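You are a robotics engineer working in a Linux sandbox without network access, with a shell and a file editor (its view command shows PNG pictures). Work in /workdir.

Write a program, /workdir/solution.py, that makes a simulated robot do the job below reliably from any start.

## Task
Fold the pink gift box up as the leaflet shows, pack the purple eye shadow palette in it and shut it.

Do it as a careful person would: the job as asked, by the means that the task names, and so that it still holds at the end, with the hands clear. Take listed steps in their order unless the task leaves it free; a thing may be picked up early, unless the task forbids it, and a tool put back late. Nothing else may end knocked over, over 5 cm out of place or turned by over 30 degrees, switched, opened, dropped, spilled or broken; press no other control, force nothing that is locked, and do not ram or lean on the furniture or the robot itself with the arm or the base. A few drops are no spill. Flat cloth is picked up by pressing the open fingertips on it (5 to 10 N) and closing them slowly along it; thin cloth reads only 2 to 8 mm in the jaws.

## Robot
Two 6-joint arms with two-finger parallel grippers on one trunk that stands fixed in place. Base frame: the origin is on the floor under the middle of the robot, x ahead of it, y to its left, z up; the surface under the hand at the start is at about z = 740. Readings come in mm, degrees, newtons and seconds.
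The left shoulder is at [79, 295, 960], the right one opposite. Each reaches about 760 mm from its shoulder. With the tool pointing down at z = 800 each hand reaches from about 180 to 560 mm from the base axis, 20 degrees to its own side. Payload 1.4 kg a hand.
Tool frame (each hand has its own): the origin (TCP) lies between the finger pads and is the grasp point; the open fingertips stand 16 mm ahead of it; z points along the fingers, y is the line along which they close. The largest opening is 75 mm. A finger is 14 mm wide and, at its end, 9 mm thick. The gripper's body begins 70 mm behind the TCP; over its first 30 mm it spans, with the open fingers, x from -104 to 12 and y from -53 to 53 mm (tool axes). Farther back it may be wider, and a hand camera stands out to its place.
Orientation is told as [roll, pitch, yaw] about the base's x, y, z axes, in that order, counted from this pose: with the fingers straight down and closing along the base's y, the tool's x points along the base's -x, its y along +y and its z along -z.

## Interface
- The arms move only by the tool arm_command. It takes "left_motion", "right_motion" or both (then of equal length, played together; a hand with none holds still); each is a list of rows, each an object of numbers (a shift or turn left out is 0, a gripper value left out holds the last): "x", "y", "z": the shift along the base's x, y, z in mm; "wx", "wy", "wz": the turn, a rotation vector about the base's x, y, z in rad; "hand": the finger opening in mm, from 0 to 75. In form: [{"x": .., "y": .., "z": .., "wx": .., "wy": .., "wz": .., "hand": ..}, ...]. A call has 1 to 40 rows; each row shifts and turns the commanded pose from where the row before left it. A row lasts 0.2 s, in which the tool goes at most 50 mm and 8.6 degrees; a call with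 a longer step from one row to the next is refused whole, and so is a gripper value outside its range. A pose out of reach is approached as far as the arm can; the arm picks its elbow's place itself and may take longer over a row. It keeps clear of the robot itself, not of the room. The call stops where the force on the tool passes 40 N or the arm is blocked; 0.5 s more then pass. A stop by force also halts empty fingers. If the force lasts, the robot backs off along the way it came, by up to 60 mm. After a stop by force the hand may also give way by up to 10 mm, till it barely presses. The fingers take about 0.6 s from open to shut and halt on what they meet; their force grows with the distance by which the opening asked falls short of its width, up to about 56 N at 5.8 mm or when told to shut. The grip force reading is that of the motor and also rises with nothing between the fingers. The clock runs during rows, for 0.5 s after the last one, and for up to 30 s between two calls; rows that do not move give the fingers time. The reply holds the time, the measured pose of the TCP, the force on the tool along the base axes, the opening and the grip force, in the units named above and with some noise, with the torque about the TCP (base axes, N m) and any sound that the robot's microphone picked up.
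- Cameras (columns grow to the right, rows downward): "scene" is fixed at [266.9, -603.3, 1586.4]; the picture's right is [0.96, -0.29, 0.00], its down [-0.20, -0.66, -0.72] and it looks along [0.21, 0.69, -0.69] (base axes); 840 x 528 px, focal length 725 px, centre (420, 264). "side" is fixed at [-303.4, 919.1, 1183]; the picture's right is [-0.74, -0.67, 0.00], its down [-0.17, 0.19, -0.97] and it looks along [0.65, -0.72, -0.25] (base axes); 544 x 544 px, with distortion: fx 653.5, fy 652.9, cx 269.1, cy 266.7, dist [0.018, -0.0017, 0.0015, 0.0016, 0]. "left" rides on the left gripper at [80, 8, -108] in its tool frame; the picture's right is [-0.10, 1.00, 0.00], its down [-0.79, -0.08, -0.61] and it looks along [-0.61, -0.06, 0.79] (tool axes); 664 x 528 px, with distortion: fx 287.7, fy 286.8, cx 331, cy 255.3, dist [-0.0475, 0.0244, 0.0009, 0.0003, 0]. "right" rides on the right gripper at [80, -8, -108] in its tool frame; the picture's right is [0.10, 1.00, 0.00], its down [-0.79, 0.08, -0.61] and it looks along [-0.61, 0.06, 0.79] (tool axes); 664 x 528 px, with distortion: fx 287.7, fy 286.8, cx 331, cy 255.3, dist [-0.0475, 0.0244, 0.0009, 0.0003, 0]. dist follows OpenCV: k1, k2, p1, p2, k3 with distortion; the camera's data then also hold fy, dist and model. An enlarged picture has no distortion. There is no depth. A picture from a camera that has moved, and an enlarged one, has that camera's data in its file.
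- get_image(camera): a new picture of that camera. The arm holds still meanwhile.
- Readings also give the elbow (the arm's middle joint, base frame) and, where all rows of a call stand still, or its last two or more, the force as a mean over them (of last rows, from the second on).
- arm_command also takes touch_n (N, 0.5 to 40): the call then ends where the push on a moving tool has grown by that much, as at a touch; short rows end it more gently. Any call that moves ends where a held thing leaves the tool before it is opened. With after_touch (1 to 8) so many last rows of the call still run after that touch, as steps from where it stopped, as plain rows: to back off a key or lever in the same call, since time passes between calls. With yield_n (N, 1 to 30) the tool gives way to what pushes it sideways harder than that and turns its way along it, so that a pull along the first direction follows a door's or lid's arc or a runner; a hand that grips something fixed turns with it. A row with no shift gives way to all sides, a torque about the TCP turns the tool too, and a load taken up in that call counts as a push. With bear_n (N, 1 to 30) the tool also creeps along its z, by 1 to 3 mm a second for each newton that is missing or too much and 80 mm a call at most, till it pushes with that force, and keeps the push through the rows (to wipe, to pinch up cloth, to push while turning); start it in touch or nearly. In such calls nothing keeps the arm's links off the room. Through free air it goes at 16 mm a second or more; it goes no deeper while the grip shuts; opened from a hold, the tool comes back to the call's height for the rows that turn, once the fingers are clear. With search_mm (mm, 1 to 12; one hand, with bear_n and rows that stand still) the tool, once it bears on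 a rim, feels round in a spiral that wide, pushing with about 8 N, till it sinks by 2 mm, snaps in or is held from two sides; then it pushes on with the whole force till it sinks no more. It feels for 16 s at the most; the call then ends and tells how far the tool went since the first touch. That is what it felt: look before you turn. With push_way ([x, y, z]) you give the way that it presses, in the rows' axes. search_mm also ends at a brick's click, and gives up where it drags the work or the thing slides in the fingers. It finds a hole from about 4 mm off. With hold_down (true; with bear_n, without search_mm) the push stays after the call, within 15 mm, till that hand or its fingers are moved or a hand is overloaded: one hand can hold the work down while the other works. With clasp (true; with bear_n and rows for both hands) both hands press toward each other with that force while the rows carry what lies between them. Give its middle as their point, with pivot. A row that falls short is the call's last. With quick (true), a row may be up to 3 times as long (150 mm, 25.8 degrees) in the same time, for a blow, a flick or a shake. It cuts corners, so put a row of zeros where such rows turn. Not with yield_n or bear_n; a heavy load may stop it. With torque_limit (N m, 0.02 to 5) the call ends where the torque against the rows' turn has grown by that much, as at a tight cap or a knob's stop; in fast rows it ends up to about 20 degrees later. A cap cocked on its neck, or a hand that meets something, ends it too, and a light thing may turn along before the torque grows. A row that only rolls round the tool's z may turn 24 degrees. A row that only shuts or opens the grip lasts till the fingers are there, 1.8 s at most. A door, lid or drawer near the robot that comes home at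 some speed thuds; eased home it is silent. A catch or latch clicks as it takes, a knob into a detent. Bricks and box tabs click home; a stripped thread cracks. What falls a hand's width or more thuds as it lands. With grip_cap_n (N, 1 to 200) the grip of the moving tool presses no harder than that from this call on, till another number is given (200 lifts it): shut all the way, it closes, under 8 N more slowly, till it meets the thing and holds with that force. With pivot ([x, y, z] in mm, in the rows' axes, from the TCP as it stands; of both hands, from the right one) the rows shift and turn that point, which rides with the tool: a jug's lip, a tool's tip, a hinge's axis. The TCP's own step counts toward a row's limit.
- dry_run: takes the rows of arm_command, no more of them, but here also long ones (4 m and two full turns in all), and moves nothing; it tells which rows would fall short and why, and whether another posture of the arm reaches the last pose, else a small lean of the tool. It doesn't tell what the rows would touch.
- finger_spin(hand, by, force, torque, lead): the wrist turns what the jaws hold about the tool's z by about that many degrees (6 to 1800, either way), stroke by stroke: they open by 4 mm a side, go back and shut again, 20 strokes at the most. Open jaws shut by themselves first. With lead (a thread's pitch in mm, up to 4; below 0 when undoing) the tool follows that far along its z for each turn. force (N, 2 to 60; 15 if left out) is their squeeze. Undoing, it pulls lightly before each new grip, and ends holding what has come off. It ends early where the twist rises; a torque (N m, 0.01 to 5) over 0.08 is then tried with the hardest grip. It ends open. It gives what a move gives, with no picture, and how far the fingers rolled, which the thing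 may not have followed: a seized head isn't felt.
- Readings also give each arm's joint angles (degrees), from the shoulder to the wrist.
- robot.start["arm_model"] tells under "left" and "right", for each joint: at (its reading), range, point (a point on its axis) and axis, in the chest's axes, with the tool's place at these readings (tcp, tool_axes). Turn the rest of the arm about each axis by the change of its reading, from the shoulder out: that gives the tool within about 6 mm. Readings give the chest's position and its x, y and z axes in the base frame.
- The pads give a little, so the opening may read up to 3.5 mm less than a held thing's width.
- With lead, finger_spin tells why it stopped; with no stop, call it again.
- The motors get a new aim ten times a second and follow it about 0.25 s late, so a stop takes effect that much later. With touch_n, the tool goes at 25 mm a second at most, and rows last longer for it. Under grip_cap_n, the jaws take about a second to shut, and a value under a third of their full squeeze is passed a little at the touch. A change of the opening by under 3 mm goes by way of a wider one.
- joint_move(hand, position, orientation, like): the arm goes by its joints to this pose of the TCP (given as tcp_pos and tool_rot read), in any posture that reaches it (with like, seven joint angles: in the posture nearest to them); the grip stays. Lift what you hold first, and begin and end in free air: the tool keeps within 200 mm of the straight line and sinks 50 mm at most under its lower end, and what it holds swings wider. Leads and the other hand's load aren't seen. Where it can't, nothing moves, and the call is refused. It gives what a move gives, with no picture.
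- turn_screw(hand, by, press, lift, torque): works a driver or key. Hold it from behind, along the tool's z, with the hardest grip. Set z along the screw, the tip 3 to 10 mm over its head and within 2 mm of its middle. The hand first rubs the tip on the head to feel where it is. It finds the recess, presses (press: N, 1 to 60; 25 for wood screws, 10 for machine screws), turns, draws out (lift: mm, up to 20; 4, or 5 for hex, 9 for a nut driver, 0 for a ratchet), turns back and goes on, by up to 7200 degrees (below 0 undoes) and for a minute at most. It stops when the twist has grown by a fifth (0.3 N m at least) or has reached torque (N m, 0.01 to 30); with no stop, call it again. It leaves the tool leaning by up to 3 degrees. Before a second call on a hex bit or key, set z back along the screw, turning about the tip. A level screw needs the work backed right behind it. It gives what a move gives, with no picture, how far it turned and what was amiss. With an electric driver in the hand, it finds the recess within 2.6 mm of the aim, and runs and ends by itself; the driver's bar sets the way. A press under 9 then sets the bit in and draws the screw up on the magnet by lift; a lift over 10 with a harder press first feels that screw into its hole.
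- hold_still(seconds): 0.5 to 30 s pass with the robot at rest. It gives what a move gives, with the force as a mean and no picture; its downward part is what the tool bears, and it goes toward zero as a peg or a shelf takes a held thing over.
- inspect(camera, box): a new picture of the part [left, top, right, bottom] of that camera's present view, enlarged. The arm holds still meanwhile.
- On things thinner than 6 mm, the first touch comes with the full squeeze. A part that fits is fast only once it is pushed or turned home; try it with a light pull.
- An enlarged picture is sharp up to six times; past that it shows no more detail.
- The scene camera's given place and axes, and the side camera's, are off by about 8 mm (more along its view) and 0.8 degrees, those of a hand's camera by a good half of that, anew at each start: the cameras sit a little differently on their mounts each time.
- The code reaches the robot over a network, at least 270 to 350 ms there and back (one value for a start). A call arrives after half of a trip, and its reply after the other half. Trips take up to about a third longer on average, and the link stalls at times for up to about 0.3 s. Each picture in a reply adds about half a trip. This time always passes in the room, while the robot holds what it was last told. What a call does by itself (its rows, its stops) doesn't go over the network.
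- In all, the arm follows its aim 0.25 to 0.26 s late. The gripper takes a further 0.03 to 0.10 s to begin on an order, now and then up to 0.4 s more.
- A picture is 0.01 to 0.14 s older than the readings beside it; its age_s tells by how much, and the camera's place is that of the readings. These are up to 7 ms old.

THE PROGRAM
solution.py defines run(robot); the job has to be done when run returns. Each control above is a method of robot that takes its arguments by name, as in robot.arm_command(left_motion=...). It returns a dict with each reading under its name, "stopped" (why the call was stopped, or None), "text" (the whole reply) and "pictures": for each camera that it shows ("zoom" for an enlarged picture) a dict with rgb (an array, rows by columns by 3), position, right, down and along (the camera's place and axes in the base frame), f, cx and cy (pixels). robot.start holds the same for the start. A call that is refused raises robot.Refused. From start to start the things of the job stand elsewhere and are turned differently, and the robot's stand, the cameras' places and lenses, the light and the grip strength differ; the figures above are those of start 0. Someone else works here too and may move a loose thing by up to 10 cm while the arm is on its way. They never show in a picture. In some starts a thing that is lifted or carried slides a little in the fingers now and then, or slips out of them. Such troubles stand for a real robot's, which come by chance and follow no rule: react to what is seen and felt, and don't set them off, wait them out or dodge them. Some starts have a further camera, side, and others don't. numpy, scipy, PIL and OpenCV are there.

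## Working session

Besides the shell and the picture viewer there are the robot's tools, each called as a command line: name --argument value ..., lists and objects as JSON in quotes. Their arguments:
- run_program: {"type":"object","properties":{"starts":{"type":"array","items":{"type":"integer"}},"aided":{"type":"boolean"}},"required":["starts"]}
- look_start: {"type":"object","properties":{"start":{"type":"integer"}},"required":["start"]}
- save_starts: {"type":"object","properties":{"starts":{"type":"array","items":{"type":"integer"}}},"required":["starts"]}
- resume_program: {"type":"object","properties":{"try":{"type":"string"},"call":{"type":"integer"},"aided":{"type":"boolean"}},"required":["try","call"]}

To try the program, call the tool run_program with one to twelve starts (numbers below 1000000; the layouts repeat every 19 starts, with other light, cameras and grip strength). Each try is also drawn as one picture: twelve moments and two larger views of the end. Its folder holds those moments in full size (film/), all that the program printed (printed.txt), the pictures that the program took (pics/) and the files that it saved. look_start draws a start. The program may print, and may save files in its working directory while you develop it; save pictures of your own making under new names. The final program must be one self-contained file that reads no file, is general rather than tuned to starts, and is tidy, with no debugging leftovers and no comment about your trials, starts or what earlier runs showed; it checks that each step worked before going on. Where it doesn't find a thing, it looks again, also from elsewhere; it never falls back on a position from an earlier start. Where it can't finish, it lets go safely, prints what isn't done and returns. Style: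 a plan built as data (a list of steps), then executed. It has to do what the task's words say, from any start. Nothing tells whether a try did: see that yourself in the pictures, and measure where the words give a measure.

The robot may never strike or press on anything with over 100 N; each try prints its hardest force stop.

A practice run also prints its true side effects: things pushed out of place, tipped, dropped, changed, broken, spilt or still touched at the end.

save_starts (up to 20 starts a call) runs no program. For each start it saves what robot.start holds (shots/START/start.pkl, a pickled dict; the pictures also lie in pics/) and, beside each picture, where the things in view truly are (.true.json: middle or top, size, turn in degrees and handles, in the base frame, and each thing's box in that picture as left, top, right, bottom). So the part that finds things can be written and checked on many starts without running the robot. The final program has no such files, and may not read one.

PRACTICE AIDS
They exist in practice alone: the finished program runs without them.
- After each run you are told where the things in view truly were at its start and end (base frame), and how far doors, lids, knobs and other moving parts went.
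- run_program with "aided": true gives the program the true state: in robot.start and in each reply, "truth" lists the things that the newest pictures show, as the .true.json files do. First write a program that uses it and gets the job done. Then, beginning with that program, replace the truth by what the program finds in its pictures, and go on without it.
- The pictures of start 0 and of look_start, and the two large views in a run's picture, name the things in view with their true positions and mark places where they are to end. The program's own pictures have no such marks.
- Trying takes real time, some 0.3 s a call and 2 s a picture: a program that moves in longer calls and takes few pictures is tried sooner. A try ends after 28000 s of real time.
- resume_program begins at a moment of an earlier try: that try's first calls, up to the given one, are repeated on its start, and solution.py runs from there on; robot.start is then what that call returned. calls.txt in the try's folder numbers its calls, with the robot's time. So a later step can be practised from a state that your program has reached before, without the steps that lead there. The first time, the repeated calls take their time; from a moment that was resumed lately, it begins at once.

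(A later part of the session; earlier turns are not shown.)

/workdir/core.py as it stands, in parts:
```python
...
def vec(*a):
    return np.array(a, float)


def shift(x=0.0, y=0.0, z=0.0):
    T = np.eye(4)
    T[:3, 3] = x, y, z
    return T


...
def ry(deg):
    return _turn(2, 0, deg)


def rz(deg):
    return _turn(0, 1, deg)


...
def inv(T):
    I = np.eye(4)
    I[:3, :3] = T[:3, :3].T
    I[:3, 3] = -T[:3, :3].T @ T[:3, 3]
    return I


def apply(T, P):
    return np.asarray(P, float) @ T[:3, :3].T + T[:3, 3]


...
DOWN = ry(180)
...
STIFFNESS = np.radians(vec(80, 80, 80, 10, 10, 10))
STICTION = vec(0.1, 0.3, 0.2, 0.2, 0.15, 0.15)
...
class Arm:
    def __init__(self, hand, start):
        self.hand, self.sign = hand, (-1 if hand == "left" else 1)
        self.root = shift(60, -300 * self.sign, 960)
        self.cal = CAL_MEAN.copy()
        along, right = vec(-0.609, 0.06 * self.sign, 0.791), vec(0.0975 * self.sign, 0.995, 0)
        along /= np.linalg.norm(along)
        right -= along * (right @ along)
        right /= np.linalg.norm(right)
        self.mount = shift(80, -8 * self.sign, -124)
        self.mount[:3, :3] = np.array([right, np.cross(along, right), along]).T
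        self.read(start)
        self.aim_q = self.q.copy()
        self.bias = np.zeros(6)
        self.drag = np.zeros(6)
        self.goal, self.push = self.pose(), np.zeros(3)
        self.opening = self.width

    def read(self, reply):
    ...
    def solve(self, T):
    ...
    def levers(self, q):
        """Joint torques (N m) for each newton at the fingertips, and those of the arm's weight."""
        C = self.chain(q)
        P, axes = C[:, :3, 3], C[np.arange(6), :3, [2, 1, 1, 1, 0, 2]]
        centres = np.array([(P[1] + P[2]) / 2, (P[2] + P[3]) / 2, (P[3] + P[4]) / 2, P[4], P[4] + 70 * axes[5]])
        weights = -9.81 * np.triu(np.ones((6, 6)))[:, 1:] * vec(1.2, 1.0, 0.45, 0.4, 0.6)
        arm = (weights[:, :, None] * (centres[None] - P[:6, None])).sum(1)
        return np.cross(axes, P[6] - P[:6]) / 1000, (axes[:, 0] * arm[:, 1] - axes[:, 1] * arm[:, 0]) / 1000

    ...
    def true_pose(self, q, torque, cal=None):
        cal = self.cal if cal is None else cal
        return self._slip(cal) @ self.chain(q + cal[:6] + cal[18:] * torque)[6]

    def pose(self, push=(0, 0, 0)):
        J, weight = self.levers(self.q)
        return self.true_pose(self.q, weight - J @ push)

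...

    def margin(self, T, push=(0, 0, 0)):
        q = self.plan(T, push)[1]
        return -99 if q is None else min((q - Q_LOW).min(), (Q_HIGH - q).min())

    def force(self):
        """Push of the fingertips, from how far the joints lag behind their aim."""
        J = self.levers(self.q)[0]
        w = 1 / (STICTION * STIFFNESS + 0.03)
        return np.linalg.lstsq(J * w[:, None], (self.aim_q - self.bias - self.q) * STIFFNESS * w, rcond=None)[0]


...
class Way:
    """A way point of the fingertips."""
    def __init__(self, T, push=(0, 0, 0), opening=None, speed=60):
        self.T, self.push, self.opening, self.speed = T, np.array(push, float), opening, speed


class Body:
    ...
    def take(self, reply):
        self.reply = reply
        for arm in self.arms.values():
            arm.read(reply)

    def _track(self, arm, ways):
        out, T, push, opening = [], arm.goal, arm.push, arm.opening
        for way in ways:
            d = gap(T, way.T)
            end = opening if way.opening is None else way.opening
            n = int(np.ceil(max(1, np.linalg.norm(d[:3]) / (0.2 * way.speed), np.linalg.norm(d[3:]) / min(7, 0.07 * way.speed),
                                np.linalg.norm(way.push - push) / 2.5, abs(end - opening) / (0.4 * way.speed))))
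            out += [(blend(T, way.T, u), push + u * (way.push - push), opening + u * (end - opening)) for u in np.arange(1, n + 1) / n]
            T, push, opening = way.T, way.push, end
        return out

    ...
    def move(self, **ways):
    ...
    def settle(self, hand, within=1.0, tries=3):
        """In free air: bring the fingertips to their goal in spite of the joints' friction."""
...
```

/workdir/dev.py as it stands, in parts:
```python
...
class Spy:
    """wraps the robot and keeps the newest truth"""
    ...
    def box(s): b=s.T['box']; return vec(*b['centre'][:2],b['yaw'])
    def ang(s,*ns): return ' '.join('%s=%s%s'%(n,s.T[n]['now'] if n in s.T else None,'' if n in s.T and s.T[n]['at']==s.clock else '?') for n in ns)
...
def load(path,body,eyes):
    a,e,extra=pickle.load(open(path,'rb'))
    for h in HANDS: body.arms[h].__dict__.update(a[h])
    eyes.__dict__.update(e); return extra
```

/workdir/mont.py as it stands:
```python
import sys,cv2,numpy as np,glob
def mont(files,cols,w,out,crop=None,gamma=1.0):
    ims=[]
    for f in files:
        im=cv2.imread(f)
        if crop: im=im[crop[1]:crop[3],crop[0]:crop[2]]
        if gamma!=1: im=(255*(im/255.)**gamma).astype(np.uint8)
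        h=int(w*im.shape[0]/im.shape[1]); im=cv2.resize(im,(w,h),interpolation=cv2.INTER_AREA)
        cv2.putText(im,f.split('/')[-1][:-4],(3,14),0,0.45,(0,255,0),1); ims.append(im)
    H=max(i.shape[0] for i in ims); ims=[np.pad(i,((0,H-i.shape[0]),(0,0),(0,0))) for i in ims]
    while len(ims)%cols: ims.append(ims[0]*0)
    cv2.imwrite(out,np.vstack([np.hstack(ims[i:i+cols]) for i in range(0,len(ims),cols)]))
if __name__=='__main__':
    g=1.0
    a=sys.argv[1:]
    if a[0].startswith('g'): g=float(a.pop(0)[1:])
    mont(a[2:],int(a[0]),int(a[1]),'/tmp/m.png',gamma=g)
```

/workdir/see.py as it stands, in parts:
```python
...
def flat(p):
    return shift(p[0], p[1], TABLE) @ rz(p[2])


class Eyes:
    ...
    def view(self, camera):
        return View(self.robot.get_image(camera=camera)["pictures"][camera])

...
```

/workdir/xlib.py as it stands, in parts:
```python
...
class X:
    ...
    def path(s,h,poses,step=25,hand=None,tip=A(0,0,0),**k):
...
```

resume_program --try "008_start7" --call 35 --aided true

```text
start 7: the program ran to its end; ended at 119 s after 25 calls; force stops 0; side effects: gift box is still touched; picture: runs/010_start7/film.png
truly, at the start (base frame, mm): pink gift box middle [373.0, 186.0, 741.0], turned -96.0 degrees; purple eye shadow palette middle [352.0, -36.0, 749.0], turned 166.0 degrees; pink gift box inside top [374.0, 186.0, 743.0], turned -96.0 degrees; pink gift box right front ear middle [283.0, 97.0, 741.0], turned to -0.0 degrees (shut 90.0, open 0.0); pink gift box right side middle [363.0, 88.0, 741.0], turned to -0.0 degrees (shut 90.0, open 0.0); pink gift box left front ear middle [303.0, 292.0, 741.0], turned to -0.0 degrees (shut 90.0, open 0.0); pink gift box front wall middle [295.0,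 194.0, 741.0], turned to -0.0 degrees (shut 90.0, open 0.0); pink gift box wall top middle [270.0, 197.0, 741.0], turned to -0.0 degrees (shut 90.0, open 0.0); pink gift box left side middle [383.0, 284.0, 741.0], turned to -0.0 degrees (shut 90.0, open 0.0); pink gift box inner wall middle [246.0, 199.0, 741.0], turned to 0.0 degrees (shut 90.0, open 0.0); pink gift box right back ear middle [440.0, 81.0, 741.0], turned to 0.0 degrees (shut 90.0, open 0.0); pink gift box left back ear middle [460.0, 275.0, 741.0], turned to 0.0 degrees (shut 90.0, open 0.0); pink gift box back wall middle [451.0, 178.0, 741.0], turned to -0.0 degrees (shut 90.0, open 0.0); pink gift box right lid wing middle [517.0, 83.0, 741.0], turned to 0.0 degrees (shut 90.0, open 0.0); pink gift box left lid wing middle [535.0, 257.0, 741.0], turned to 0.0 degrees (shut 90.0, open 0.0); folded lilac t-shirt middle [369.0, -284.0, 769.0], turned -89.0 degrees
truly, at the end (base frame, mm): pink gift box middle [373.0, 187.0, 741.0], turned -96.0 degrees; purple eye shadow palette middle [352.0, -36.0, 749.0], turned 166.0 degrees; pink gift box inside top [375.0, 187.0, 743.0], turned -96.0 degrees; pink gift box left side middle [383.0, 285.0, 742.0], turned to 0.4 degrees (shut 90.0, open 0.0); pink gift box right side middle [364.0, 90.0, 745.0], turned to 10.2 degrees (shut 90.0, open 0.0); pink gift box right front ear middle [284.0, 98.0, 745.0], turned to -0.0 degrees (shut 90.0, open 0.0); pink gift box left back ear middle [460.0, 277.0, 742.0], turned to 0.1 degrees (shut 90.0, open 0.0); pink gift box front wall middle [295.0, 195.0, 742.0], turned to 0.0 degrees (shut 90.0, open 0.0); pink gift box left front ear middle [303.0, 293.0, 742.0], turned to 0.0 degrees (shut 90.0, open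 0.0); pink gift box back wall middle [451.0, 180.0, 742.0], turned to 0.1 degrees (shut 90.0, open 0.0); pink gift box right back ear middle [441.0, 83.0, 745.0], turned to 0.0 degrees (shut 90.0, open 0.0); pink gift box wall top middle [271.0, 197.0, 742.0], turned to -0.0 degrees (shut 90.0, open 0.0); pink gift box inner wall middle [246.0, 200.0, 742.0], turned to -0.0 degrees (shut 90.0, open 0.0); pink gift box left lid wing middle [535.0, 259.0, 742.0], turned to 0.0 degrees (shut 90.0, open 0.0); pink gift box lid middle [524.0, 173.0, 742.0], turned to -0.0 degrees (shut 90.0, open 0.0); pink gift box right lid wing middle [518.0, 85.0, 742.0], turned to -0.0 degrees (shut 90.0, open 0.0)
truly, parts that move: pink gift box right front ear turns from 90 (shut) to 0 (open) degrees: -0 at the start, -0 to -0 on the way, -0 at the end; pink gift box right side turns from 90 (shut) to 0 (open) degrees: -0 at the start, -0 to 27.6 on the way, 10.2 at the end; pink gift box left front ear turns from 90 (shut) to 0 (open) degrees: -0 at the start, -0 to -0 on the way, 0 at the end; pink gift box front wall turns from 90 (shut) to 0 (open) degrees: -0 at the start, -0 to -0 on the way, 0 at the end; pink gift box wall top turns from 90 (shut) to 0 (open) degrees: -0 at the start, -0 to -0 on the way, -0 at the end; pink gift box left side turns from 90 (shut) to 0 (open) degrees: -0 at the start, -0 to 0.4 on the way, 0.4 at the end; pink gift box inner wall turns from 90 (shut) to 0 (open) degrees: 0 at the start, 0 to 0 on the way, -0 at the end; pink gift box right back ear turns from 90 (shut) to 0 (open) degrees: 0 at the start, 0 to 0 on the way, 0 at the end
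33mm 6deg q6
above [136.4   0.5   7.7] tilt 0.0 F [ 0.1 -0.1  0.6] 1mm 0deg q1 sideR=0.0 sideL=0.1 fearR=-0.0 [373. 186. -96.]
in [126.7  -1.6  -1.4] tilt 0.4 F [-6.9  0.1 -0.2] 56mm 12deg q8 sideR=0.1 sideL=0.1 fearR=-0.0 [373. 186. -96.]
up0 [126.3  -1.    1.8] tilt 0.2 F [-7.4  0.4  0.8] 64mm 13deg q9 sideR=3.5 sideL=0.1 fearR=-0.0 [373. 186. -96.]
up5 [125.8  -1.1   4.7] tilt 0.4 F [-6.9  0.1  2.5] 64mm 13deg q8 sideR=7.1 sideL=0.1 fearR=-0.0 [373. 187. -96.]
up10 [125.4  -1.    6.4] tilt 0.5 F [-6.7 -0.   3.6] 66mm 13deg q8 sideR=10.4 sideL=0.1 fearR=-0.0 [373. 187. -96.]
up20 [124.5  -0.5   9.2] tilt 0.5 F [-6.4 -0.4  4.8] 66mm 13deg q7 sideR=13.9 sideL=0.1 fearR=-0.0 [373. 187. -96.]
up30 [120.7  -0.4  18.4] tilt 0.2 F [-6.   0.1  1.1] 52mm 11deg q7 sideR=27.6 sideL=0.4 fearR=-0.0 [373. 187. -96.]
up45 [120.1   0.   18.9] tilt -0.8 F [-4.4 -0.3  1.2] 37mm 7deg q5 sideR=26.8 sideL=0.4 fearR=-0.0 [373. 187. -96.]
fold [120.1   0.3  14.6] tilt 11.3 F [-4.2 -0.2  0.2] 34mm 7deg q5 sideR=21.4 sideL=0.4 fearR=-0.0 [373. 187. -96.]
 free [132.5  -0.6  14.3] tilt 14.4 F [0.1 0.2 0.5] 3mm 1deg q1 sideR=10.2 sideL=0.4 fearR=-0.0 [373. 187. -96.]
fold [70.9  2.4 35.9] tilt 17.8 F [-0.2 -0.2 -0.3] 3mm 0deg q0 sideR=10.2 sideL=0.4 fearR=-0.0 [373. 187. -96.]
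 free [133.8   0.1  15.1] tilt 14.8 F [ 0.3 -0.2  1.2] 2mm 0deg q0 sideR=10.2 sideL=0.4 fearR=-0.0 [373. 187. -96.]
fold [56.8  1.4 35.4] tilt 17.8 F [ 0.2 -0.3  0.5] 2mm 0deg q1 sideR=10.2 sideL=0.4 fearR=-0.0 [373. 187. -96.]
 free [134.2  -2.   14.2] tilt 14.6 F [ 0.6 -0.1  2. ] 4mm 0deg q1 sideR=10.2 sideL=0.4 fearR=-0.0 [373. 187. -96.]
fold [43.   1.8 30.1] tilt 18.0 F [ 0.1 -0.2 -0.1] 3mm 1deg q1 sideR=10.2 sideL=0.4 fearR=-0.0 [373. 187. -96.]
 free [133.    0.1  14.5] tilt 14.7 F [ 0.4 -0.1  1.2] 2mm 0deg q0 sideR=10.2 sideL=0.4 fearR=-0.0 [373. 187. -96.]
fold [37.5  1.5 20. ] tilt 18.0 F [ 0.3 -0.5  0.8] 3mm 1deg q2 sideR=10.2 sideL=0.4 fearR=-0.0 [373. 187. -96.]
 free [135.3  -0.2  14.5] tilt 14.7 F [ 0.1 -0.2  1. ] 3mm 0deg q0 sideR=10.2 sideL=0.4 fearR=-0.0 [373. 187. -96.]
 free [135.4  -0.2  14.4] tilt 14.6 F [ 0.2 -0.2  1.1] 3mm 0deg q0 sideR=10.2 sideL=0.4 fearR=-0.0 [373. 187. -96.]
```

```bash
cd /workdir
python3 - <<'E'
s=open('core.py').read()
s=s.replace('''        return np.cross(axes, P[6] - P[:6]) / 1000, (axes''','''        return np.c_[np.cross(axes, P[6] - P[:6]), axes] / 1000, (axes''')
s=s.replace('''def pose(self, push=(0, 0, 0)):
        J, weight = self.levers(self.q)
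        return self.true_pose(self.q, weight - J @ push)''','''def pose(self):
        J, weight = self.levers(self.q)
        return self.true_pose(self.q, weight - self.load())

    def load(self):
        """Joint torques with which the arm pushes on things."""
        lag = self.aim_q - self.bias - self.q
        return (lag - np.clip(lag, -STICTION, STICTION)) * STIFFNESS''')
s=s.replace("self.goal, self.push = self.pose(), np.zeros(3)","self.goal, self.push = self.pose(), np.zeros(6)")
s=s.replace("def margin(self, T, push=(0, 0, 0)):","def margin(self, T, push=np.zeros(6)):")
s=s.replace('''        J = self.levers(self.q)[0]
        w = 1 / (STICTION * STIFFNESS + 0.03)
        return np.linalg.lstsq(J * w[:, None], (self.aim_q - self.bias - self.q) * STIFFNESS * w, rcond=None)[0]
''','''        J = self.levers(self.q)[0][:, :3]
        w = 1 / (STICTION * STIFFNESS + 0.03)
        return np.linalg.lstsq(J * w[:, None], (self.aim_q - self.bias - self.q) * STIFFNESS * w, rcond=None)[0]

    def wrench(self):
        return np.linalg.solve(self.levers(self.q)[0], (self.aim_q - self.bias - self.q) * STIFFNESS)
''')
s=s.replace('''    def __init__(self, T, push=(0, 0, 0), opening=None, speed=60):
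        self.T, self.push, self.opening, self.speed = T, np.array(push, float), opening, speed''','''    def __init__(self, T, push=(0, 0, 0), opening=None, speed=60, at=None, moment=(0, 0, 0)):
        lever = np.zeros(3) if at is None else at - T[:3, 3]
        self.push = np.array(push, float) if len(push) == 6 else np.r_[push, np.cross(lever, push) + moment]
        self.T, self.opening, self.speed = T, opening, speed''')
s=s.replace("np.linalg.norm(way.push - push) / 2.5","np.linalg.norm((way.push - push)[:3]) / 2.5")
open('core.py','w').write(s)
s=open('dev.py').read()
s=s.replace("    eyes.__dict__.update(e); return extra","    for arm in body.arms.values(): arm.push=np.r_[arm.push,0,0,0][:6]\n    eyes.__dict__.update(e); return extra")
open('dev.py','w').write(s)
E
cat > solution.py <<'E'
import sys; sys.path.insert(0,'/workdir')
from dev import *
def run(robot):
    robot=Spy(robot); body=Body(robot); eyes=Eyes(body); load('/workdir/runs/008_start7/cal.pkl',body,eyes); eyes.view('scene')
    B=flat(eyes.box); L,R=body.arms['left'],body.arms['right']
    H=B@rz(180)@shift(76.5,0,1.5)   # x outward along the flap
    G=max((rz(90)@DOWN,rz(-90)@DOWN),key=lambda G:L.margin(H@G))
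    def show(tag):
        T=inv(H)@L.pose(); W=L.wrench(); print(tag,T[:3,3],'tilt %.1f'%np.degrees(np.arcsin(T[0,2])),'F',H[:3,:3].T@W[:3],'M %.0f'%(H[:3,1]@W[3:]),'w %.1f g %.0f'%(L.width,body.reply['left_grasp_force']),robot.ang('sideL','sideR'),robot.box())
    dn=lambda p:vec(0,0,-p)
    a=-15
    def span(t,w,z=1.5): return H@shift(a-8,0,z)@ry(-t)@shift(8+w/2)@G
    A=apply(H,[a-4,0,1.5])
    body.move(left=[Way(span(-2,66,50),speed=150,opening=66),Way(span(-2,66,8))]); body.settle('left'); show('above')
    body.move(left=[Way(span(-2,66),speed=30),Way(span(-2,66),dn(20),at=apply(H,[a+5,0,1.5]))]); show('down')
    body.move(left=[Way(span(-2,58),dn(20),at=A,opening=0,speed=300)]+[Way(span(-2,58),dn(20),at=A)]*4,options=dict(grip_cap_n=10)); show('shut')
    for t in (3,8,15,22,30):
        body.move(left=[Way(span(t,L.width),dn(18),at=A,speed=30)]); show('roll%d'%t)
    eyes.view('left')
    body.move(left=[Way(span(30,L.width,4),speed=100),Way(span(30,75,10),opening=75,speed=300),Way(span(0,75,40))],options=dict(grip_cap_n=200)); show('free')
    if robot.T['sideL']['now']<12: return
    pin=lambda phi,r=14:H@ry(90-phi)@shift(z=r)@G
    body.move(left=[Way(H@shift(20,0,30)@ry(35)@G,opening=55),Way(H@shift(0,0,0)@ry(35)@shift(12,0,16)@G)]); show('pre')
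    body.move(left=[Way(H@ry(35)@shift(0,0,14)@G,dn(2),opening=0,speed=20)]); show('pinch')
    for phi in (60,75,90,105,120,135):
        body.move(left=[Way(pin(phi),dn(3),opening=0)]); show('turn%d'%phi)
        body.move(left=[Way(pin(phi-17),dn(1)),Way(pin(phi-17),opening=30,speed=100)]); show('  free')
        body.move(left=[Way(pin(phi-17),opening=0,speed=100)])
    body.move(left=[Way(pin(90),dn(2))]); show('back90')
    body.move(left=[Way(pin(100),opening=30,speed=100)]); show('  free')
    body.take(robot.hold_still(seconds=10)); show('  free')
E
```

```text
(no output)
```

resume_program --try "008_start7" --call 35 --aided true

```text
start 7: the program ran to its end; ended at 84 s after 12 calls; force stops 0; side effects: none; picture: runs/011_start7/film.png
truly, at the start (base frame, mm): pink gift box middle [373.0, 186.0, 741.0], turned -96.0 degrees; purple eye shadow palette middle [352.0, -36.0, 749.0], turned 166.0 degrees; pink gift box inside top [374.0, 186.0, 743.0], turned -96.0 degrees; pink gift box right front ear middle [283.0, 97.0, 741.0], turned to -0.0 degrees (shut 90.0, open 0.0); pink gift box right side middle [363.0, 88.0, 741.0], turned to -0.0 degrees (shut 90.0, open 0.0); pink gift box left front ear middle [303.0, 292.0, 741.0], turned to -0.0 degrees (shut 90.0, open 0.0); pink gift box front wall middle [295.0, 194.0, 741.0], turned to -0.0 degrees (shut 90.0, open 0.0); pink gift box wall top middle [270.0, 197.0, 741.0], turned to -0.0 degrees (shut 90.0, open 0.0); pink gift box left side middle [383.0, 284.0, 741.0], turned to -0.0 degrees (shut 90.0, open 0.0); pink gift box inner wall middle [246.0, 199.0, 741.0], turned to 0.0 degrees (shut 90.0, open 0.0); pink gift box right back ear middle [440.0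, 81.0, 741.0], turned to 0.0 degrees (shut 90.0, open 0.0); pink gift box left back ear middle [460.0, 275.0, 741.0], turned to 0.0 degrees (shut 90.0, open 0.0); pink gift box back wall middle [451.0, 178.0, 741.0], turned to -0.0 degrees (shut 90.0, open 0.0); pink gift box right lid wing middle [517.0, 83.0, 741.0], turned to 0.0 degrees (shut 90.0, open 0.0); pink gift box left lid wing middle [535.0, 257.0, 741.0], turned to 0.0 degrees (shut 90.0, open 0.0); folded lilac t-shirt middle [369.0, -284.0, 769.0], turned -89.0 degrees
truly, at the end (base frame, mm): pink gift box middle [373.0, 191.0, 742.0], turned -96.0 degrees; purple eye shadow palette middle [352.0, -36.0, 749.0], turned 166.0 degrees; pink gift box inside top [375.0, 191.0, 743.0], turned -96.0 degrees; pink gift box left side middle [384.0, 289.0, 742.0], turned to 0.2 degrees (shut 90.0, open 0.0); pink gift box left front ear middle [304.0, 298.0, 742.0], turned to 0.0 degrees (shut 90.0, open 0.0); pink gift box left back ear middle [461.0, 280.0, 742.0], turned to 0.2 degrees (shut 90.0, open 0.0); pink gift box front wall middle [295.0, 200.0, 741.0], turned to 0.0 degrees (shut 90.0, open 0.0); pink gift box back wall middle [451.0, 182.0, 742.0], turned to -0.0 degrees (shut 90.0, open 0.0); pink gift box wall top middle [271.0, 203.0, 742.0], turned to -0.0 degrees (shut 90.0, open 0.0); pink gift box left lid wing middle [536.0, 261.0, 742.0], turned to 0.0 degrees (shut 90.0, open 0.0); pink gift box inner wall middle [246.0, 206.0, 741.0], turned to -0.0 degrees (shut 90.0, open 0.0); pink gift box lid middle [523.0, 174.0, 742.0], turned to -0.0 degrees (shut 90.0, open 0.0); pink gift box right side middle [362.0, 94.0, 742.0], turned to 0.1 degrees (shut 90.0, open 0.0); folded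 lilac t-shirt middle [369.0, -284.0, 769.0], turned -89.0 degrees; pink gift box right front ear middle [282.0, 103.0, 742.0], turned to 0.0 degrees (shut 90.0, open 0.0); pink gift box right back ear middle [439.0, 85.0, 742.0], turned to 0.3 degrees (shut 90.0, open 0.0)
truly, parts that move: pink gift box right front ear turns from 90 (shut) to 0 (open) degrees: -0 at the start, -0 to -0 on the way, 0 at the end; pink gift box right side turns from 90 (shut) to 0 (open) degrees: -0 at the start, -0 to 0.1 on the way, 0.1 at the end; pink gift box left front ear turns from 90 (shut) to 0 (open) degrees: -0 at the start, -0 to -0 on the way, 0 at the end; pink gift box front wall turns from 90 (shut) to 0 (open) degrees: -0 at the start, -0 to 0.2 on the way, 0 at the end; pink gift box wall top turns from 90 (shut) to 0 (open) degrees: -0 at the start, -0 to -0 on the way, -0 at the end; pink gift box left side turns from 90 (shut) to 0 (open) degrees: -0 at the start, -0 to 6.8 on the way, 0.2 at the end; pink gift box inner wall turns from 90 (shut) to 0 (open) degrees: 0 at the start, 0 to 0 on the way, -0 at the end; pink gift box right back ear turns from 90 (shut) to 0 (open) degrees: 0 at the start, 0 to 0.3 on the way, 0.3 at the end
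above [17.8 -0.1  6.1] tilt -2.1 F [-1.5  2.3 -1.2] M -290 w 66.2 g 0 sideL=-0.0 sideR=-0.0 [373. 186. -96.]
down [19.1  0.6 -3.7] tilt -2.0 F [ -1.3   0.8 -18.4] M -786 w 66.2 g 0 sideL=0.1 sideR=0.0 [373. 186. -96.]
shut [14.6  0.7 -3.3] tilt -1.8 F [ -0.7   0.1 -18.5] M -756 w 56.1 g 12 sideL=0.4 sideR=0.0 [373. 187. -96.]
roll3 [14.   0.2 -0.6] tilt 2.9 F [ -1.4   1.4 -14.4] M -769 w 55.7 g 11 sideL=6.8 sideR=0.0 [373. 187. -96.]
roll8 [11.1 -0.   1.4] tilt 7.2 F [ -1.4   0.5 -13.5] M -781 w 42.0 g 0 sideL=0.1 sideR=0.0 [373. 189. -96.]
roll15 [ 0.1 -0.   1.2] tilt 13.8 F [ -0.2  -1.8 -14.5] M -423 w 16.0 g 0 sideL=0.2 sideR=0.0 [374. 192. -96.]
roll22 [-5.8  0.3 -0.3] tilt 21.9 F [ -3.6  -4.5 -14.8] M -646 w 0.2 g 39 sideL=0.2 sideR=0.0 [374. 196. -96.]
roll30 [-5.6 -0.1  1.1] tilt 31.0 F [ -4.7   2.1 -15. ] M -349 w 0.2 g 39 sideL=0.2 sideR=0.0 [374. 196. -96.]
free [22.6  0.9 39.6] tilt -0.1 F [0.1 0.3 1.4] M 9 w 75.1 g 0 sideL=0.2 sideR=0.1 [373. 191. -96.]
```

```bash
cd /workdir && cat > solution.py <<'E'
import sys; sys.path.insert(0,'/workdir')
from dev import *
def run(robot):
    robot=Spy(robot); body=Body(robot); eyes=Eyes(body); load('/workdir/runs/008_start7/cal.pkl',body,eyes); eyes.view('scene')
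    B=flat(eyes.box); L,R=body.arms['left'],body.arms['right']
    H=B@rz(180)@shift(76.5,0,1.5)   # x outward along the flap
    G=max((rz(90)@DOWN,rz(-90)@DOWN),key=lambda G:L.margin(H@G))
    def show(tag):
        T=inv(H)@L.pose(); W=L.wrench(); print(tag,T[:3,3],'tilt %.1f'%np.degrees(np.arcsin(T[0,2])),'F',H[:3,:3].T@L.force(),'M %.0f'%(H[:3,1]@W[3:]),'w %.1f g %.0f'%(L.width,body.reply['left_grasp_force']),robot.ang('sideL','sideR'),robot.box())
    dn=lambda p:vec(0,0,-p)
    a=-8
    def span(t,w,z=1.5): return H@shift(a-8,0,z)@ry(-t)@shift(8+w/2)@G
    body.move(left=[Way(span(-4,60,50),speed=150,opening=60),Way(span(-4,60,8))]); body.settle('left'); show('above')
    body.move(left=[Way(span(-4,60,0),speed=30),Way(span(-4,60,0),dn(20))]); show('down')
    H=H@shift(z=(inv(H)@L.pose())[2,3]+1); A=apply(H,[a-4,0,1.5])
    body.move(left=[Way(span(-4,52),dn(20),opening=0,speed=300)]+[Way(span(-4,52),dn(20))]*4,options=dict(grip_cap_n=14)); show('shut')
    robot.inspect(camera='left',box=[170,180,490,420])
    for t in (-3,0,3,6,10,15,22,30):
        body.move(left=[Way(span(t,L.width),dn(20),at=A,speed=30)]); show('roll%d'%t)
        if t in (3,10): robot.inspect(camera='left',box=[170,180,490,420])
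        if L.width<40: return
    eyes.view('left')
    body.move(left=[Way(span(30,L.width,4),speed=100),Way(span(30,75,10),opening=75,speed=300),Way(span(0,75,40))],options=dict(grip_cap_n=200)); show('free')
    if robot.T['sideL']['now']<12: return
    pin=lambda phi,r=14:H@ry(90-phi)@shift(z=r)@G
    body.move(left=[Way(H@shift(20,0,30)@ry(35)@G,opening=55),Way(H@shift(0,0,0)@ry(35)@shift(12,0,16)@G)]); show('pre')
    body.move(left=[Way(H@ry(35)@shift(0,0,14)@G,dn(2),opening=0,speed=20)]); show('pinch')
    for phi in (60,75,90,105,120,135):
        body.move(left=[Way(pin(phi),dn(3),opening=0)]); show('turn%d'%phi)
        body.move(left=[Way(pin(phi-17),dn(1)),Way(pin(phi-17),opening=30,speed=100)]); show('  free')
        body.move(left=[Way(pin(phi-17),opening=0,speed=100)])
    body.move(left=[Way(pin(90),dn(2))]); show('back90')
    body.move(left=[Way(pin(100),opening=30,speed=100)]); show('  free')
    body.take(robot.hold_still(seconds=10)); show('  free')
E
```

```text
(no output)
```

resume_program --try "008_start7" --call 35 --aided true

```text
start 7: the program ran to its end; ended at 82 s after 15 calls; force stops 0; side effects: gift box is still touched; picture: runs/012_start7/film.png
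truly, at the start (base frame, mm): pink gift box middle [373.0, 186.0, 741.0], turned -96.0 degrees; purple eye shadow palette middle [352.0, -36.0, 749.0], turned 166.0 degrees; pink gift box inside top [374.0, 186.0, 743.0], turned -96.0 degrees; pink gift box right front ear middle [283.0, 97.0, 741.0], turned to -0.0 degrees (shut 90.0, open 0.0); pink gift box right side middle [363.0, 88.0, 741.0], turned to -0.0 degrees (shut 90.0, open 0.0); pink gift box left front ear middle [303.0, 292.0, 741.0], turned to -0.0 degrees (shut 90.0, open 0.0); pink gift box front wall middle [295.0, 194.0, 741.0], turned to -0.0 degrees (shut 90.0, open 0.0); pink gift box wall top middle [270.0, 197.0, 741.0], turned to -0.0 degrees (shut 90.0, open 0.0); pink gift box left side middle [383.0, 284.0, 741.0], turned to -0.0 degrees (shut 90.0, open 0.0); pink gift box inner wall middle [246.0, 199.0, 741.0], turned to 0.0 degrees (shut 90.0, open 0.0); pink gift box right back ear middle [440.0, 81.0, 741.0], turned to 0.0 degrees (shut 90.0, open 0.0); pink gift box left back ear middle [460.0, 275.0, 741.0], turned to 0.0 degrees (shut 90.0, open 0.0); pink gift box back wall middle [451.0, 178.0, 741.0], turned to -0.0 degrees (shut 90.0, open 0.0); pink gift box right lid wing middle [517.0, 83.0, 741.0], turned to 0.0 degrees (shut 90.0, open 0.0); pink gift box left lid wing middle [535.0, 257.0, 741.0], turned to 0.0 degrees (shut 90.0, open 0.0); folded lilac t-shirt middle [369.0, -284.0, 769.0], turned -89.0 degrees
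truly, at the end (base frame, mm): pink gift box middle [373.0, 191.0, 741.0], turned -96.0 degrees; purple eye shadow palette middle [352.0, -36.0, 749.0], turned 166.0 degrees; pink gift box inside top [375.0, 191.0, 743.0], turned -96.0 degrees; pink gift box left side middle [384.0, 289.0, 743.0], turned to 4.8 degrees (shut 90.0, open 0.0); pink gift box left back ear middle [461.0, 281.0, 743.0], turned to 0.3 degrees (shut 90.0, open 0.0); pink gift box left front ear middle [304.0, 297.0, 743.0], turned to -0.0 degrees (shut 90.0, open 0.0); pink gift box front wall middle [296.0, 199.0, 742.0], turned to 0.1 degrees (shut 90.0, open 0.0); pink gift box back wall middle [451.0, 183.0, 741.0], turned to 0.1 degrees (shut 90.0, open 0.0); pink gift box wall top middle [271.0, 202.0, 742.0], turned to -0.0 degrees (shut 90.0, open 0.0); pink gift box inner wall middle [246.0, 205.0, 742.0], turned to -0.0 degrees (shut 90.0, open 0.0); pink gift box left lid wing middle [535.0, 263.0, 742.0], turned to 0.0 degrees (shut 90.0, open 0.0); pink gift box lid middle [524.0, 176.0, 742.0], turned to -0.1 degrees (shut 90.0, open 0.0); pink gift box right side middle [363.0, 94.0, 742.0], turned to 0.0 degrees (shut 90.0, open 0.0); pink gift box right back ear middle [441.0, 86.0, 742.0], turned to 0.3 degrees (shut 90.0, open 0.0); pink gift box right front ear middle [284.0, 102.0, 742.0], turned to 0.0 degrees (shut 90.0, open 0.0); folded lilac t-shirt middle [369.0, -284.0, 769.0], turned -89.0 degrees
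truly, parts that move: pink gift box right front ear turns from 90 (shut) to 0 (open) degrees: -0 at the start, -0 to -0 on the way, 0 at the end; pink gift box right side turns from 90 (shut) to 0 (open) degrees: -0 at the start, -0 to -0 on the way, 0 at the end; pink gift box left front ear turns from 90 (shut) to 0 (open) degrees: -0 at the start, -0 to -0 on the way, -0 at the end; pink gift box front wall turns from 90 (shut) to 0 (open) degrees: -0 at the start, -0 to 0.1 on the way, 0.1 at the end; pink gift box wall top turns from 90 (shut) to 0 (open) degrees: -0 at the start, -0 to -0 on the way, -0 at the end; pink gift box left side turns from 90 (shut) to 0 (open) degrees: -0 at the start, -0 to 21.6 on the way, 4.8 at the end; pink gift box inner wall turns from 90 (shut) to 0 (open) degrees: 0 at the start, 0 to 0 on the way, -0 at the end; pink gift box right back ear turns from 90 (shut) to 0 (open) degrees: 0 at the start, 0 to 0.3 on the way, 0.3 at the end
above [21.3 -0.6  4.9] tilt -3.9 F [-0.3  0.  -2.5] M -248 w 60.0 g 0 sideL=-0.0 sideR=-0.0 [373. 186. -96.]
down [23.4  0.8 -3.7] tilt -2.8 F [ -0.5  -1.2 -20.3] M 459 w 59.1 g 0 sideL=0.0 sideR=0.0 [373. 186. -96.]
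shut [22.5  1.  -1.3] tilt -2.9 F [ -1.1  -1.3 -21.4] M -33 w 47.3 g 9 sideL=0.1 sideR=0.0 [373. 191. -96.]
roll-3 [22.7  0.7 -0.8] tilt -1.6 F [  0.9  -1.3 -21.3] M -848 w 45.9 g 9 sideL=1.3 sideR=0.0 [373. 191. -96.]
roll0 [22.6  0.4  1. ] tilt 1.3 F [  0.7  -1.3 -19.6] M -906 w 46.0 g 8 sideL=4.6 sideR=0.0 [373. 191. -96.]
roll3 [22.6  0.8  2. ] tilt 4.3 F [  0.5  -1.1 -17.7] M -871 w 45.6 g 14 sideL=8.0 sideR=0.0 [373. 191. -96.]
roll6 [22.7  0.4  3.5] tilt 7.1 F [  0.2  -1.1 -16.6] M -979 w 45.3 g 12 sideL=11.2 sideR=0.0 [373. 191. -96.]
roll10 [21.8  0.4  5.2] tilt 11.2 F [ -0.   -1.2 -16.1] M -795 w 44.9 g 11 sideL=16.0 sideR=0.0 [373. 191. -96.]
roll15 [21.2  0.9  7.5] tilt 16.4 F [ -0.3  -1.1 -16.6] M -737 w 44.7 g 9 sideL=21.6 sideR=0.0 [373. 191. -96.]
roll22 [13.7  1.1  7.3] tilt 22.0 F [ -0.1  -1.  -15.4] M -536 w 27.5 g 0 sideL=4.8 sideR=0.0 [373. 191. -96.]
```

```bash
cd /workdir && ls runs/012_start7/pics | tail -8; python3 mont.py g0.7 3 560 $(ls runs/012_start7/pics/*zoom*.png | tail -3)
```

```text
047_scene.json
047_scene.png
053_zoom.json
053_zoom.png
058_zoom.json
058_zoom.png
061_zoom.json
061_zoom.png
```

View /tmp/m.png

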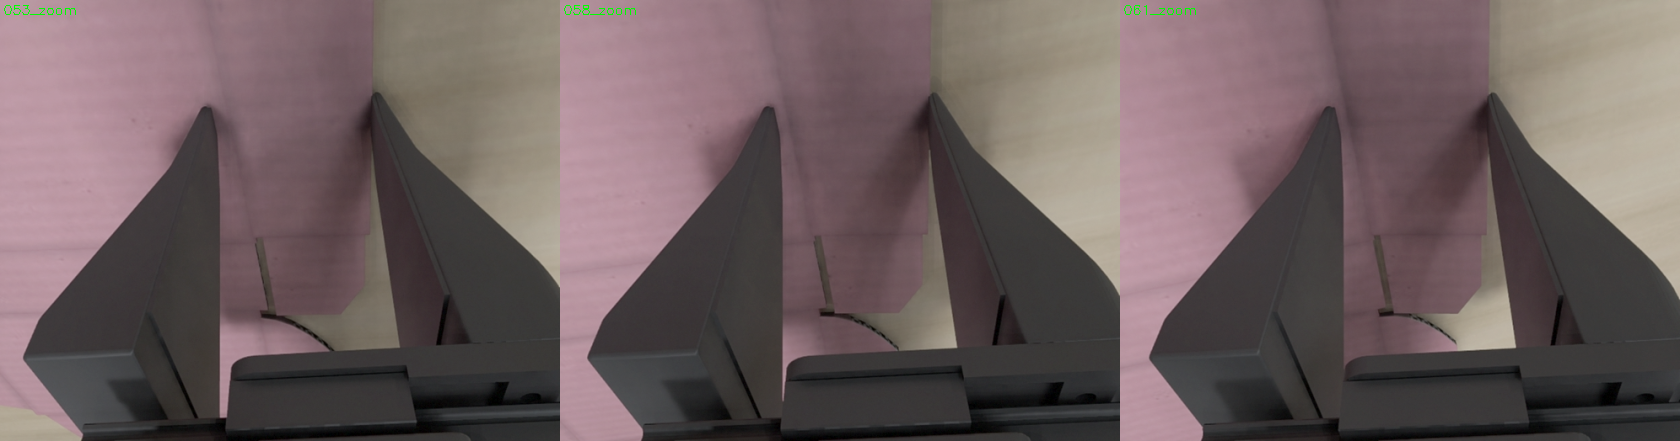

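```bash
cd /workdir
cat > solution.py <<'E'
import sys; sys.path.insert(0,'/workdir')
from dev import *
def run(robot):
  robot=Spy(robot); body=Body(robot); eyes=Eyes(body); load('/workdir/runs/008_start7/cal.pkl',body,eyes); eyes.view('scene')
  L,R=body.arms['left'],body.arms['right']; off=eyes.box-robot.box()
  for name,turn,cap,P in (('sideL',180,22,26),('sideR',0,18,22)):
    B=flat(robot.box()+off)
    H=B@rz(turn)@shift(76.5,0,1.5-3.5)   # x outward along the flap
    G=max((rz(90)@DOWN,rz(-90)@DOWN),key=lambda G:L.margin(H@G))
    def show(tag):
        T=inv(H)@L.pose(); W=L.wrench(); print(tag,T[:3,3],'tilt %.1f'%np.degrees(np.arcsin(T[0,2])),'F',H[:3,:3].T@L.force(),'M %.0f'%(H[:3,1]@W[3:]),'w %.1f g %.0f'%(L.width,body.reply['left_grasp_force']),robot.ang(name),robot.box())
    dn=lambda p:vec(0,0,-p)
    a=-24
    def span(t,w,z=1.5): return H@shift(a-8,0,z)@ry(-t)@shift(8+w/2)@G
    A=apply(H,[a-4,0,1.5])
    body.move(left=[Way(span(-3,73,60),speed=150,opening=73),Way(span(-3,73,8))]); body.settle('left')
    body.move(left=[Way(span(-3,73,1),speed=30),Way(span(-3,73,1),dn(P),at=apply(H,[a+10,0,0]))]); show('down')
    body.move(left=[Way(span(-3,67),dn(P),opening=0,speed=300,at=apply(H,[a+10,0,0]))]*3,options=dict(grip_cap_n=cap)); show('shut')
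    a=43-L.width; A=apply(H,[a-6,0,1.5])
    wid=lambda t:(a-8)*np.cos(np.radians(t))*-1+np.sqrt(43**2-((a-8)*np.sin(np.radians(t)))**2)-8
    for ts in ((0,10,20),(28,36)):
        body.move(left=[Way(span(t,wid(t)),dn(P),at=A,speed=50) for t in ts]); show('roll%d'%ts[-1])
    body.move(left=[Way(span(36,L.width,4),speed=100),Way(span(36,75,10),opening=75,speed=300),Way(span(0,75,40))],options=dict(grip_cap_n=200)); show('free')
    if robot.T[name]['now']<20: continue
    pin=lambda phi,r=14:H@ry(90-phi)@shift(z=r)@G
    body.move(left=[Way(H@shift(20,0,40)@ry(25)@G,opening=55),Way(H@ry(25)@shift(16,0,16)@G)]); show('pre')
    body.move(left=[Way(H@ry(25)@shift(0,0,14)@G,dn(2),opening=0,speed=20)]); show('pinch')
    for phi in ((80,100,115,130) if turn else (107,)):
        body.move(left=[Way(pin(phi),dn(3),opening=0)]); show('turn%d'%phi)
        body.move(left=[Way(pin(phi-17),dn(1)),Way(pin(phi-17),opening=30,speed=100)]); show('  free')
        if turn: body.move(left=[Way(pin(phi-17),opening=0,speed=100)])
    if turn:
        body.move(left=[Way(pin(75),dn(2))]); show('back75')
        body.move(left=[Way(pin(90)),Way(pin(90),opening=30,speed=100)]); show('  free')
    body.move(left=[Way(pin(90,70))]); eyes.view('scene')
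  body.take(robot.hold_still(seconds=10)); print(robot.ang('sideL','sideR'))
E
```

```text
(no output)
```

resume_program --try "008_start7" --call 35 --aided true

```text
start 7: the program ran to its end; ended at 113 s after 18 calls; force stops 0; side effects: none; picture: runs/013_start7/film.png
truly, at the start (base frame, mm): pink gift box middle [373.0, 186.0, 741.0], turned -96.0 degrees; purple eye shadow palette middle [352.0, -36.0, 749.0], turned 166.0 degrees; pink gift box inside top [374.0, 186.0, 743.0], turned -96.0 degrees; pink gift box right front ear middle [283.0, 97.0, 741.0], turned to -0.0 degrees (shut 90.0, open 0.0); pink gift box right side middle [363.0, 88.0, 741.0], turned to -0.0 degrees (shut 90.0, open 0.0); pink gift box left front ear middle [303.0, 292.0, 741.0], turned to -0.0 degrees (shut 90.0, open 0.0); pink gift box front wall middle [295.0, 194.0, 741.0], turned to -0.0 degrees (shut 90.0, open 0.0); pink gift box wall top middle [270.0, 197.0, 741.0], turned to -0.0 degrees (shut 90.0, open 0.0); pink gift box left side middle [383.0, 284.0, 741.0], turned to -0.0 degrees (shut 90.0, open 0.0); pink gift box inner wall middle [246.0, 199.0, 741.0], turned to 0.0 degrees (shut 90.0, open 0.0); pink gift box right back ear middle [440.0, 81.0, 741.0], turned to 0.0 degrees (shut 90.0, open 0.0); pink gift box left back ear middle [460.0, 275.0, 741.0], turned to 0.0 degrees (shut 90.0, open 0.0); pink gift box back wall middle [451.0, 178.0, 741.0], turned to -0.0 degrees (shut 90.0, open 0.0); pink gift box right lid wing middle [517.0, 83.0, 741.0], turned to 0.0 degrees (shut 90.0, open 0.0); pink gift box left lid wing middle [535.0, 257.0, 741.0], turned to 0.0 degrees (shut 90.0, open 0.0); folded lilac t-shirt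 middle [369.0, -284.0, 769.0], turned -89.0 degrees
truly, at the end (base frame, mm): pink gift box middle [374.0, 182.0, 742.0], turned -96.0 degrees; purple eye shadow palette middle [352.0, -36.0, 749.0], turned 166.0 degrees; pink gift box inside top [376.0, 181.0, 743.0], turned -96.0 degrees; pink gift box right side middle [364.0, 85.0, 747.0], turned to 15.3 degrees (shut 90.0, open 0.0); pink gift box right back ear middle [441.0, 77.0, 747.0], turned to 0.6 degrees (shut 90.0, open 0.0); pink gift box right front ear middle [284.0, 93.0, 747.0], turned to 0.1 degrees (shut 90.0, open 0.0); pink gift box front wall middle [296.0, 190.0, 742.0], turned to 0.1 degrees (shut 90.0, open 0.0); pink gift box back wall middle [452.0, 173.0, 742.0], turned to 0.0 degrees (shut 90.0, open 0.0); pink gift box wall top middle [271.0, 192.0, 742.0], turned to -0.0 degrees (shut 90.0, open 0.0); pink gift box inner wall middle [247.0, 195.0, 742.0], turned to -0.0 degrees (shut 90.0, open 0.0); pink gift box right lid wing middle [518.0, 79.0, 742.0], turned to 0.0 degrees (shut 90.0, open 0.0); pink gift box lid middle [524.0, 166.0, 742.0], turned to -0.0 degrees (shut 90.0, open 0.0); pink gift box left side middle [384.0, 278.0, 747.0], turned to 15.9 degrees (shut 90.0, open 0.0); pink gift box left back ear middle [461.0, 270.0, 747.0], turned to 0.1 degrees (shut 90.0, open 0.0); pink gift box left front ear middle [304.0, 287.0, 747.0], turned to 0.0 degrees (shut 90.0, open 0.0); folded lilac t-shirt middle [369.0, -284.0, 769.0], turned -89.0 degrees
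truly, parts that move: pink gift box right front ear turns from 90 (shut) to 0 (open) degrees: -0 at the start, -0 to 0.1 on the way, 0.1 at the end; pink gift box right side turns from 90 (shut) to 0 (open) degrees: -0 at the start, -0 to 36.8 on the way, 15.3 at the end; pink gift box left front ear turns from 90 (shut) to 0 (open) degrees: -0 at the start, -0 to -0 on the way, 0 at the end; pink gift box front wall turns from 90 (shut) to 0 (open) degrees: -0 at the start, -0 to 0.1 on the way, 0.1 at the end; pink gift box wall top turns from 90 (shut) to 0 (open) degrees: -0 at the start, -0 to -0 on the way, -0 at the end; pink gift box left side turns from 90 (shut) to 0 (open) degrees: -0 at the start, -0 to 33.7 on the way, 15.9 at the end; pink gift box inner wall turns from 90 (shut) to 0 (open) degrees: 0 at the start, 0 to 0 on the way, -0 at the end; pink gift box right back ear turns from 90 (shut) to 0 (open) degrees: 0 at the start, 0 to 0.6 on the way, 0.6 at the end
down [13.7  1.7 -0.7] tilt -1.9 F [  2.3  -1.7 -28.9] M -434 w 74.8 g 0 sideL=0.1 [373. 186. -96.]
shut [11.8  2.4 -1.2] tilt -2.1 F [  1.8  -1.7 -27.1] M -530 w 62.6 g 18 sideL=0.4 [373. 188. -96.]
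roll20 [10.8  2.4 12.2] tilt 20.9 F [  1.7  -1.7 -22.6] M -671 w 54.2 g 13 sideL=33.7 [373. 188. -96.]
roll36 [ 9.1  2.4 13.4] tilt 37.4 F [ -2.4  -1.3 -19.1] M -13 w 25.4 g 0 sideL=15.9 [373. 188. -96.]
free [17.9  1.8 39.1] tilt -0.3 F [ 0.1 -0.1  1.3] M -61 w 74.7 g 0 sideL=15.9 [374. 184. -96.]
down [13.6 -2.2  0. ] tilt -1.9 F [  3.4   1.1 -23.9] M -838 w 74.5 g 0 sideR=0.1 [374. 184. -96.]
shut [12.1 -1.9 -0.1] tilt -2.0 F [  2.6   1.4 -21.9] M -892 w 67.4 g 13 sideR=0.2 [374. 182. -96.]
roll20 [ 8.2  0.1 13.8] tilt 20.4 F [  1.4   1.3 -16.2] M -1124 w 61.4 g 12 sideR=36.8 [374. 182. -96.]
roll36 [-5.3  0.5 13.8] tilt 34.9 F [  0.4   0.8 -16.4] M -534 w 30.5 g 0 sideR=15.3 [374. 182. -96.]
free [13.4 -0.5 39. ] tilt 0.1 F [-0.1 -0.1  0.3] M 465 w 75.1 g 0 sideR=15.3 [374. 182. -96.]
sideL=15.9 sideR=15.3
```

```bash
cd /workdir && python3 - <<'E'
s=open('solution.py').read()
s=s.replace("for ts in ((0,10,20),(28,36)):","for ts in ((0,10,20,26,32),):").replace("span(36,","span(32,").replace("['now']<20","['now']<12")
open('solution.py','w').write(s)
E
```

```text
(no output)
```

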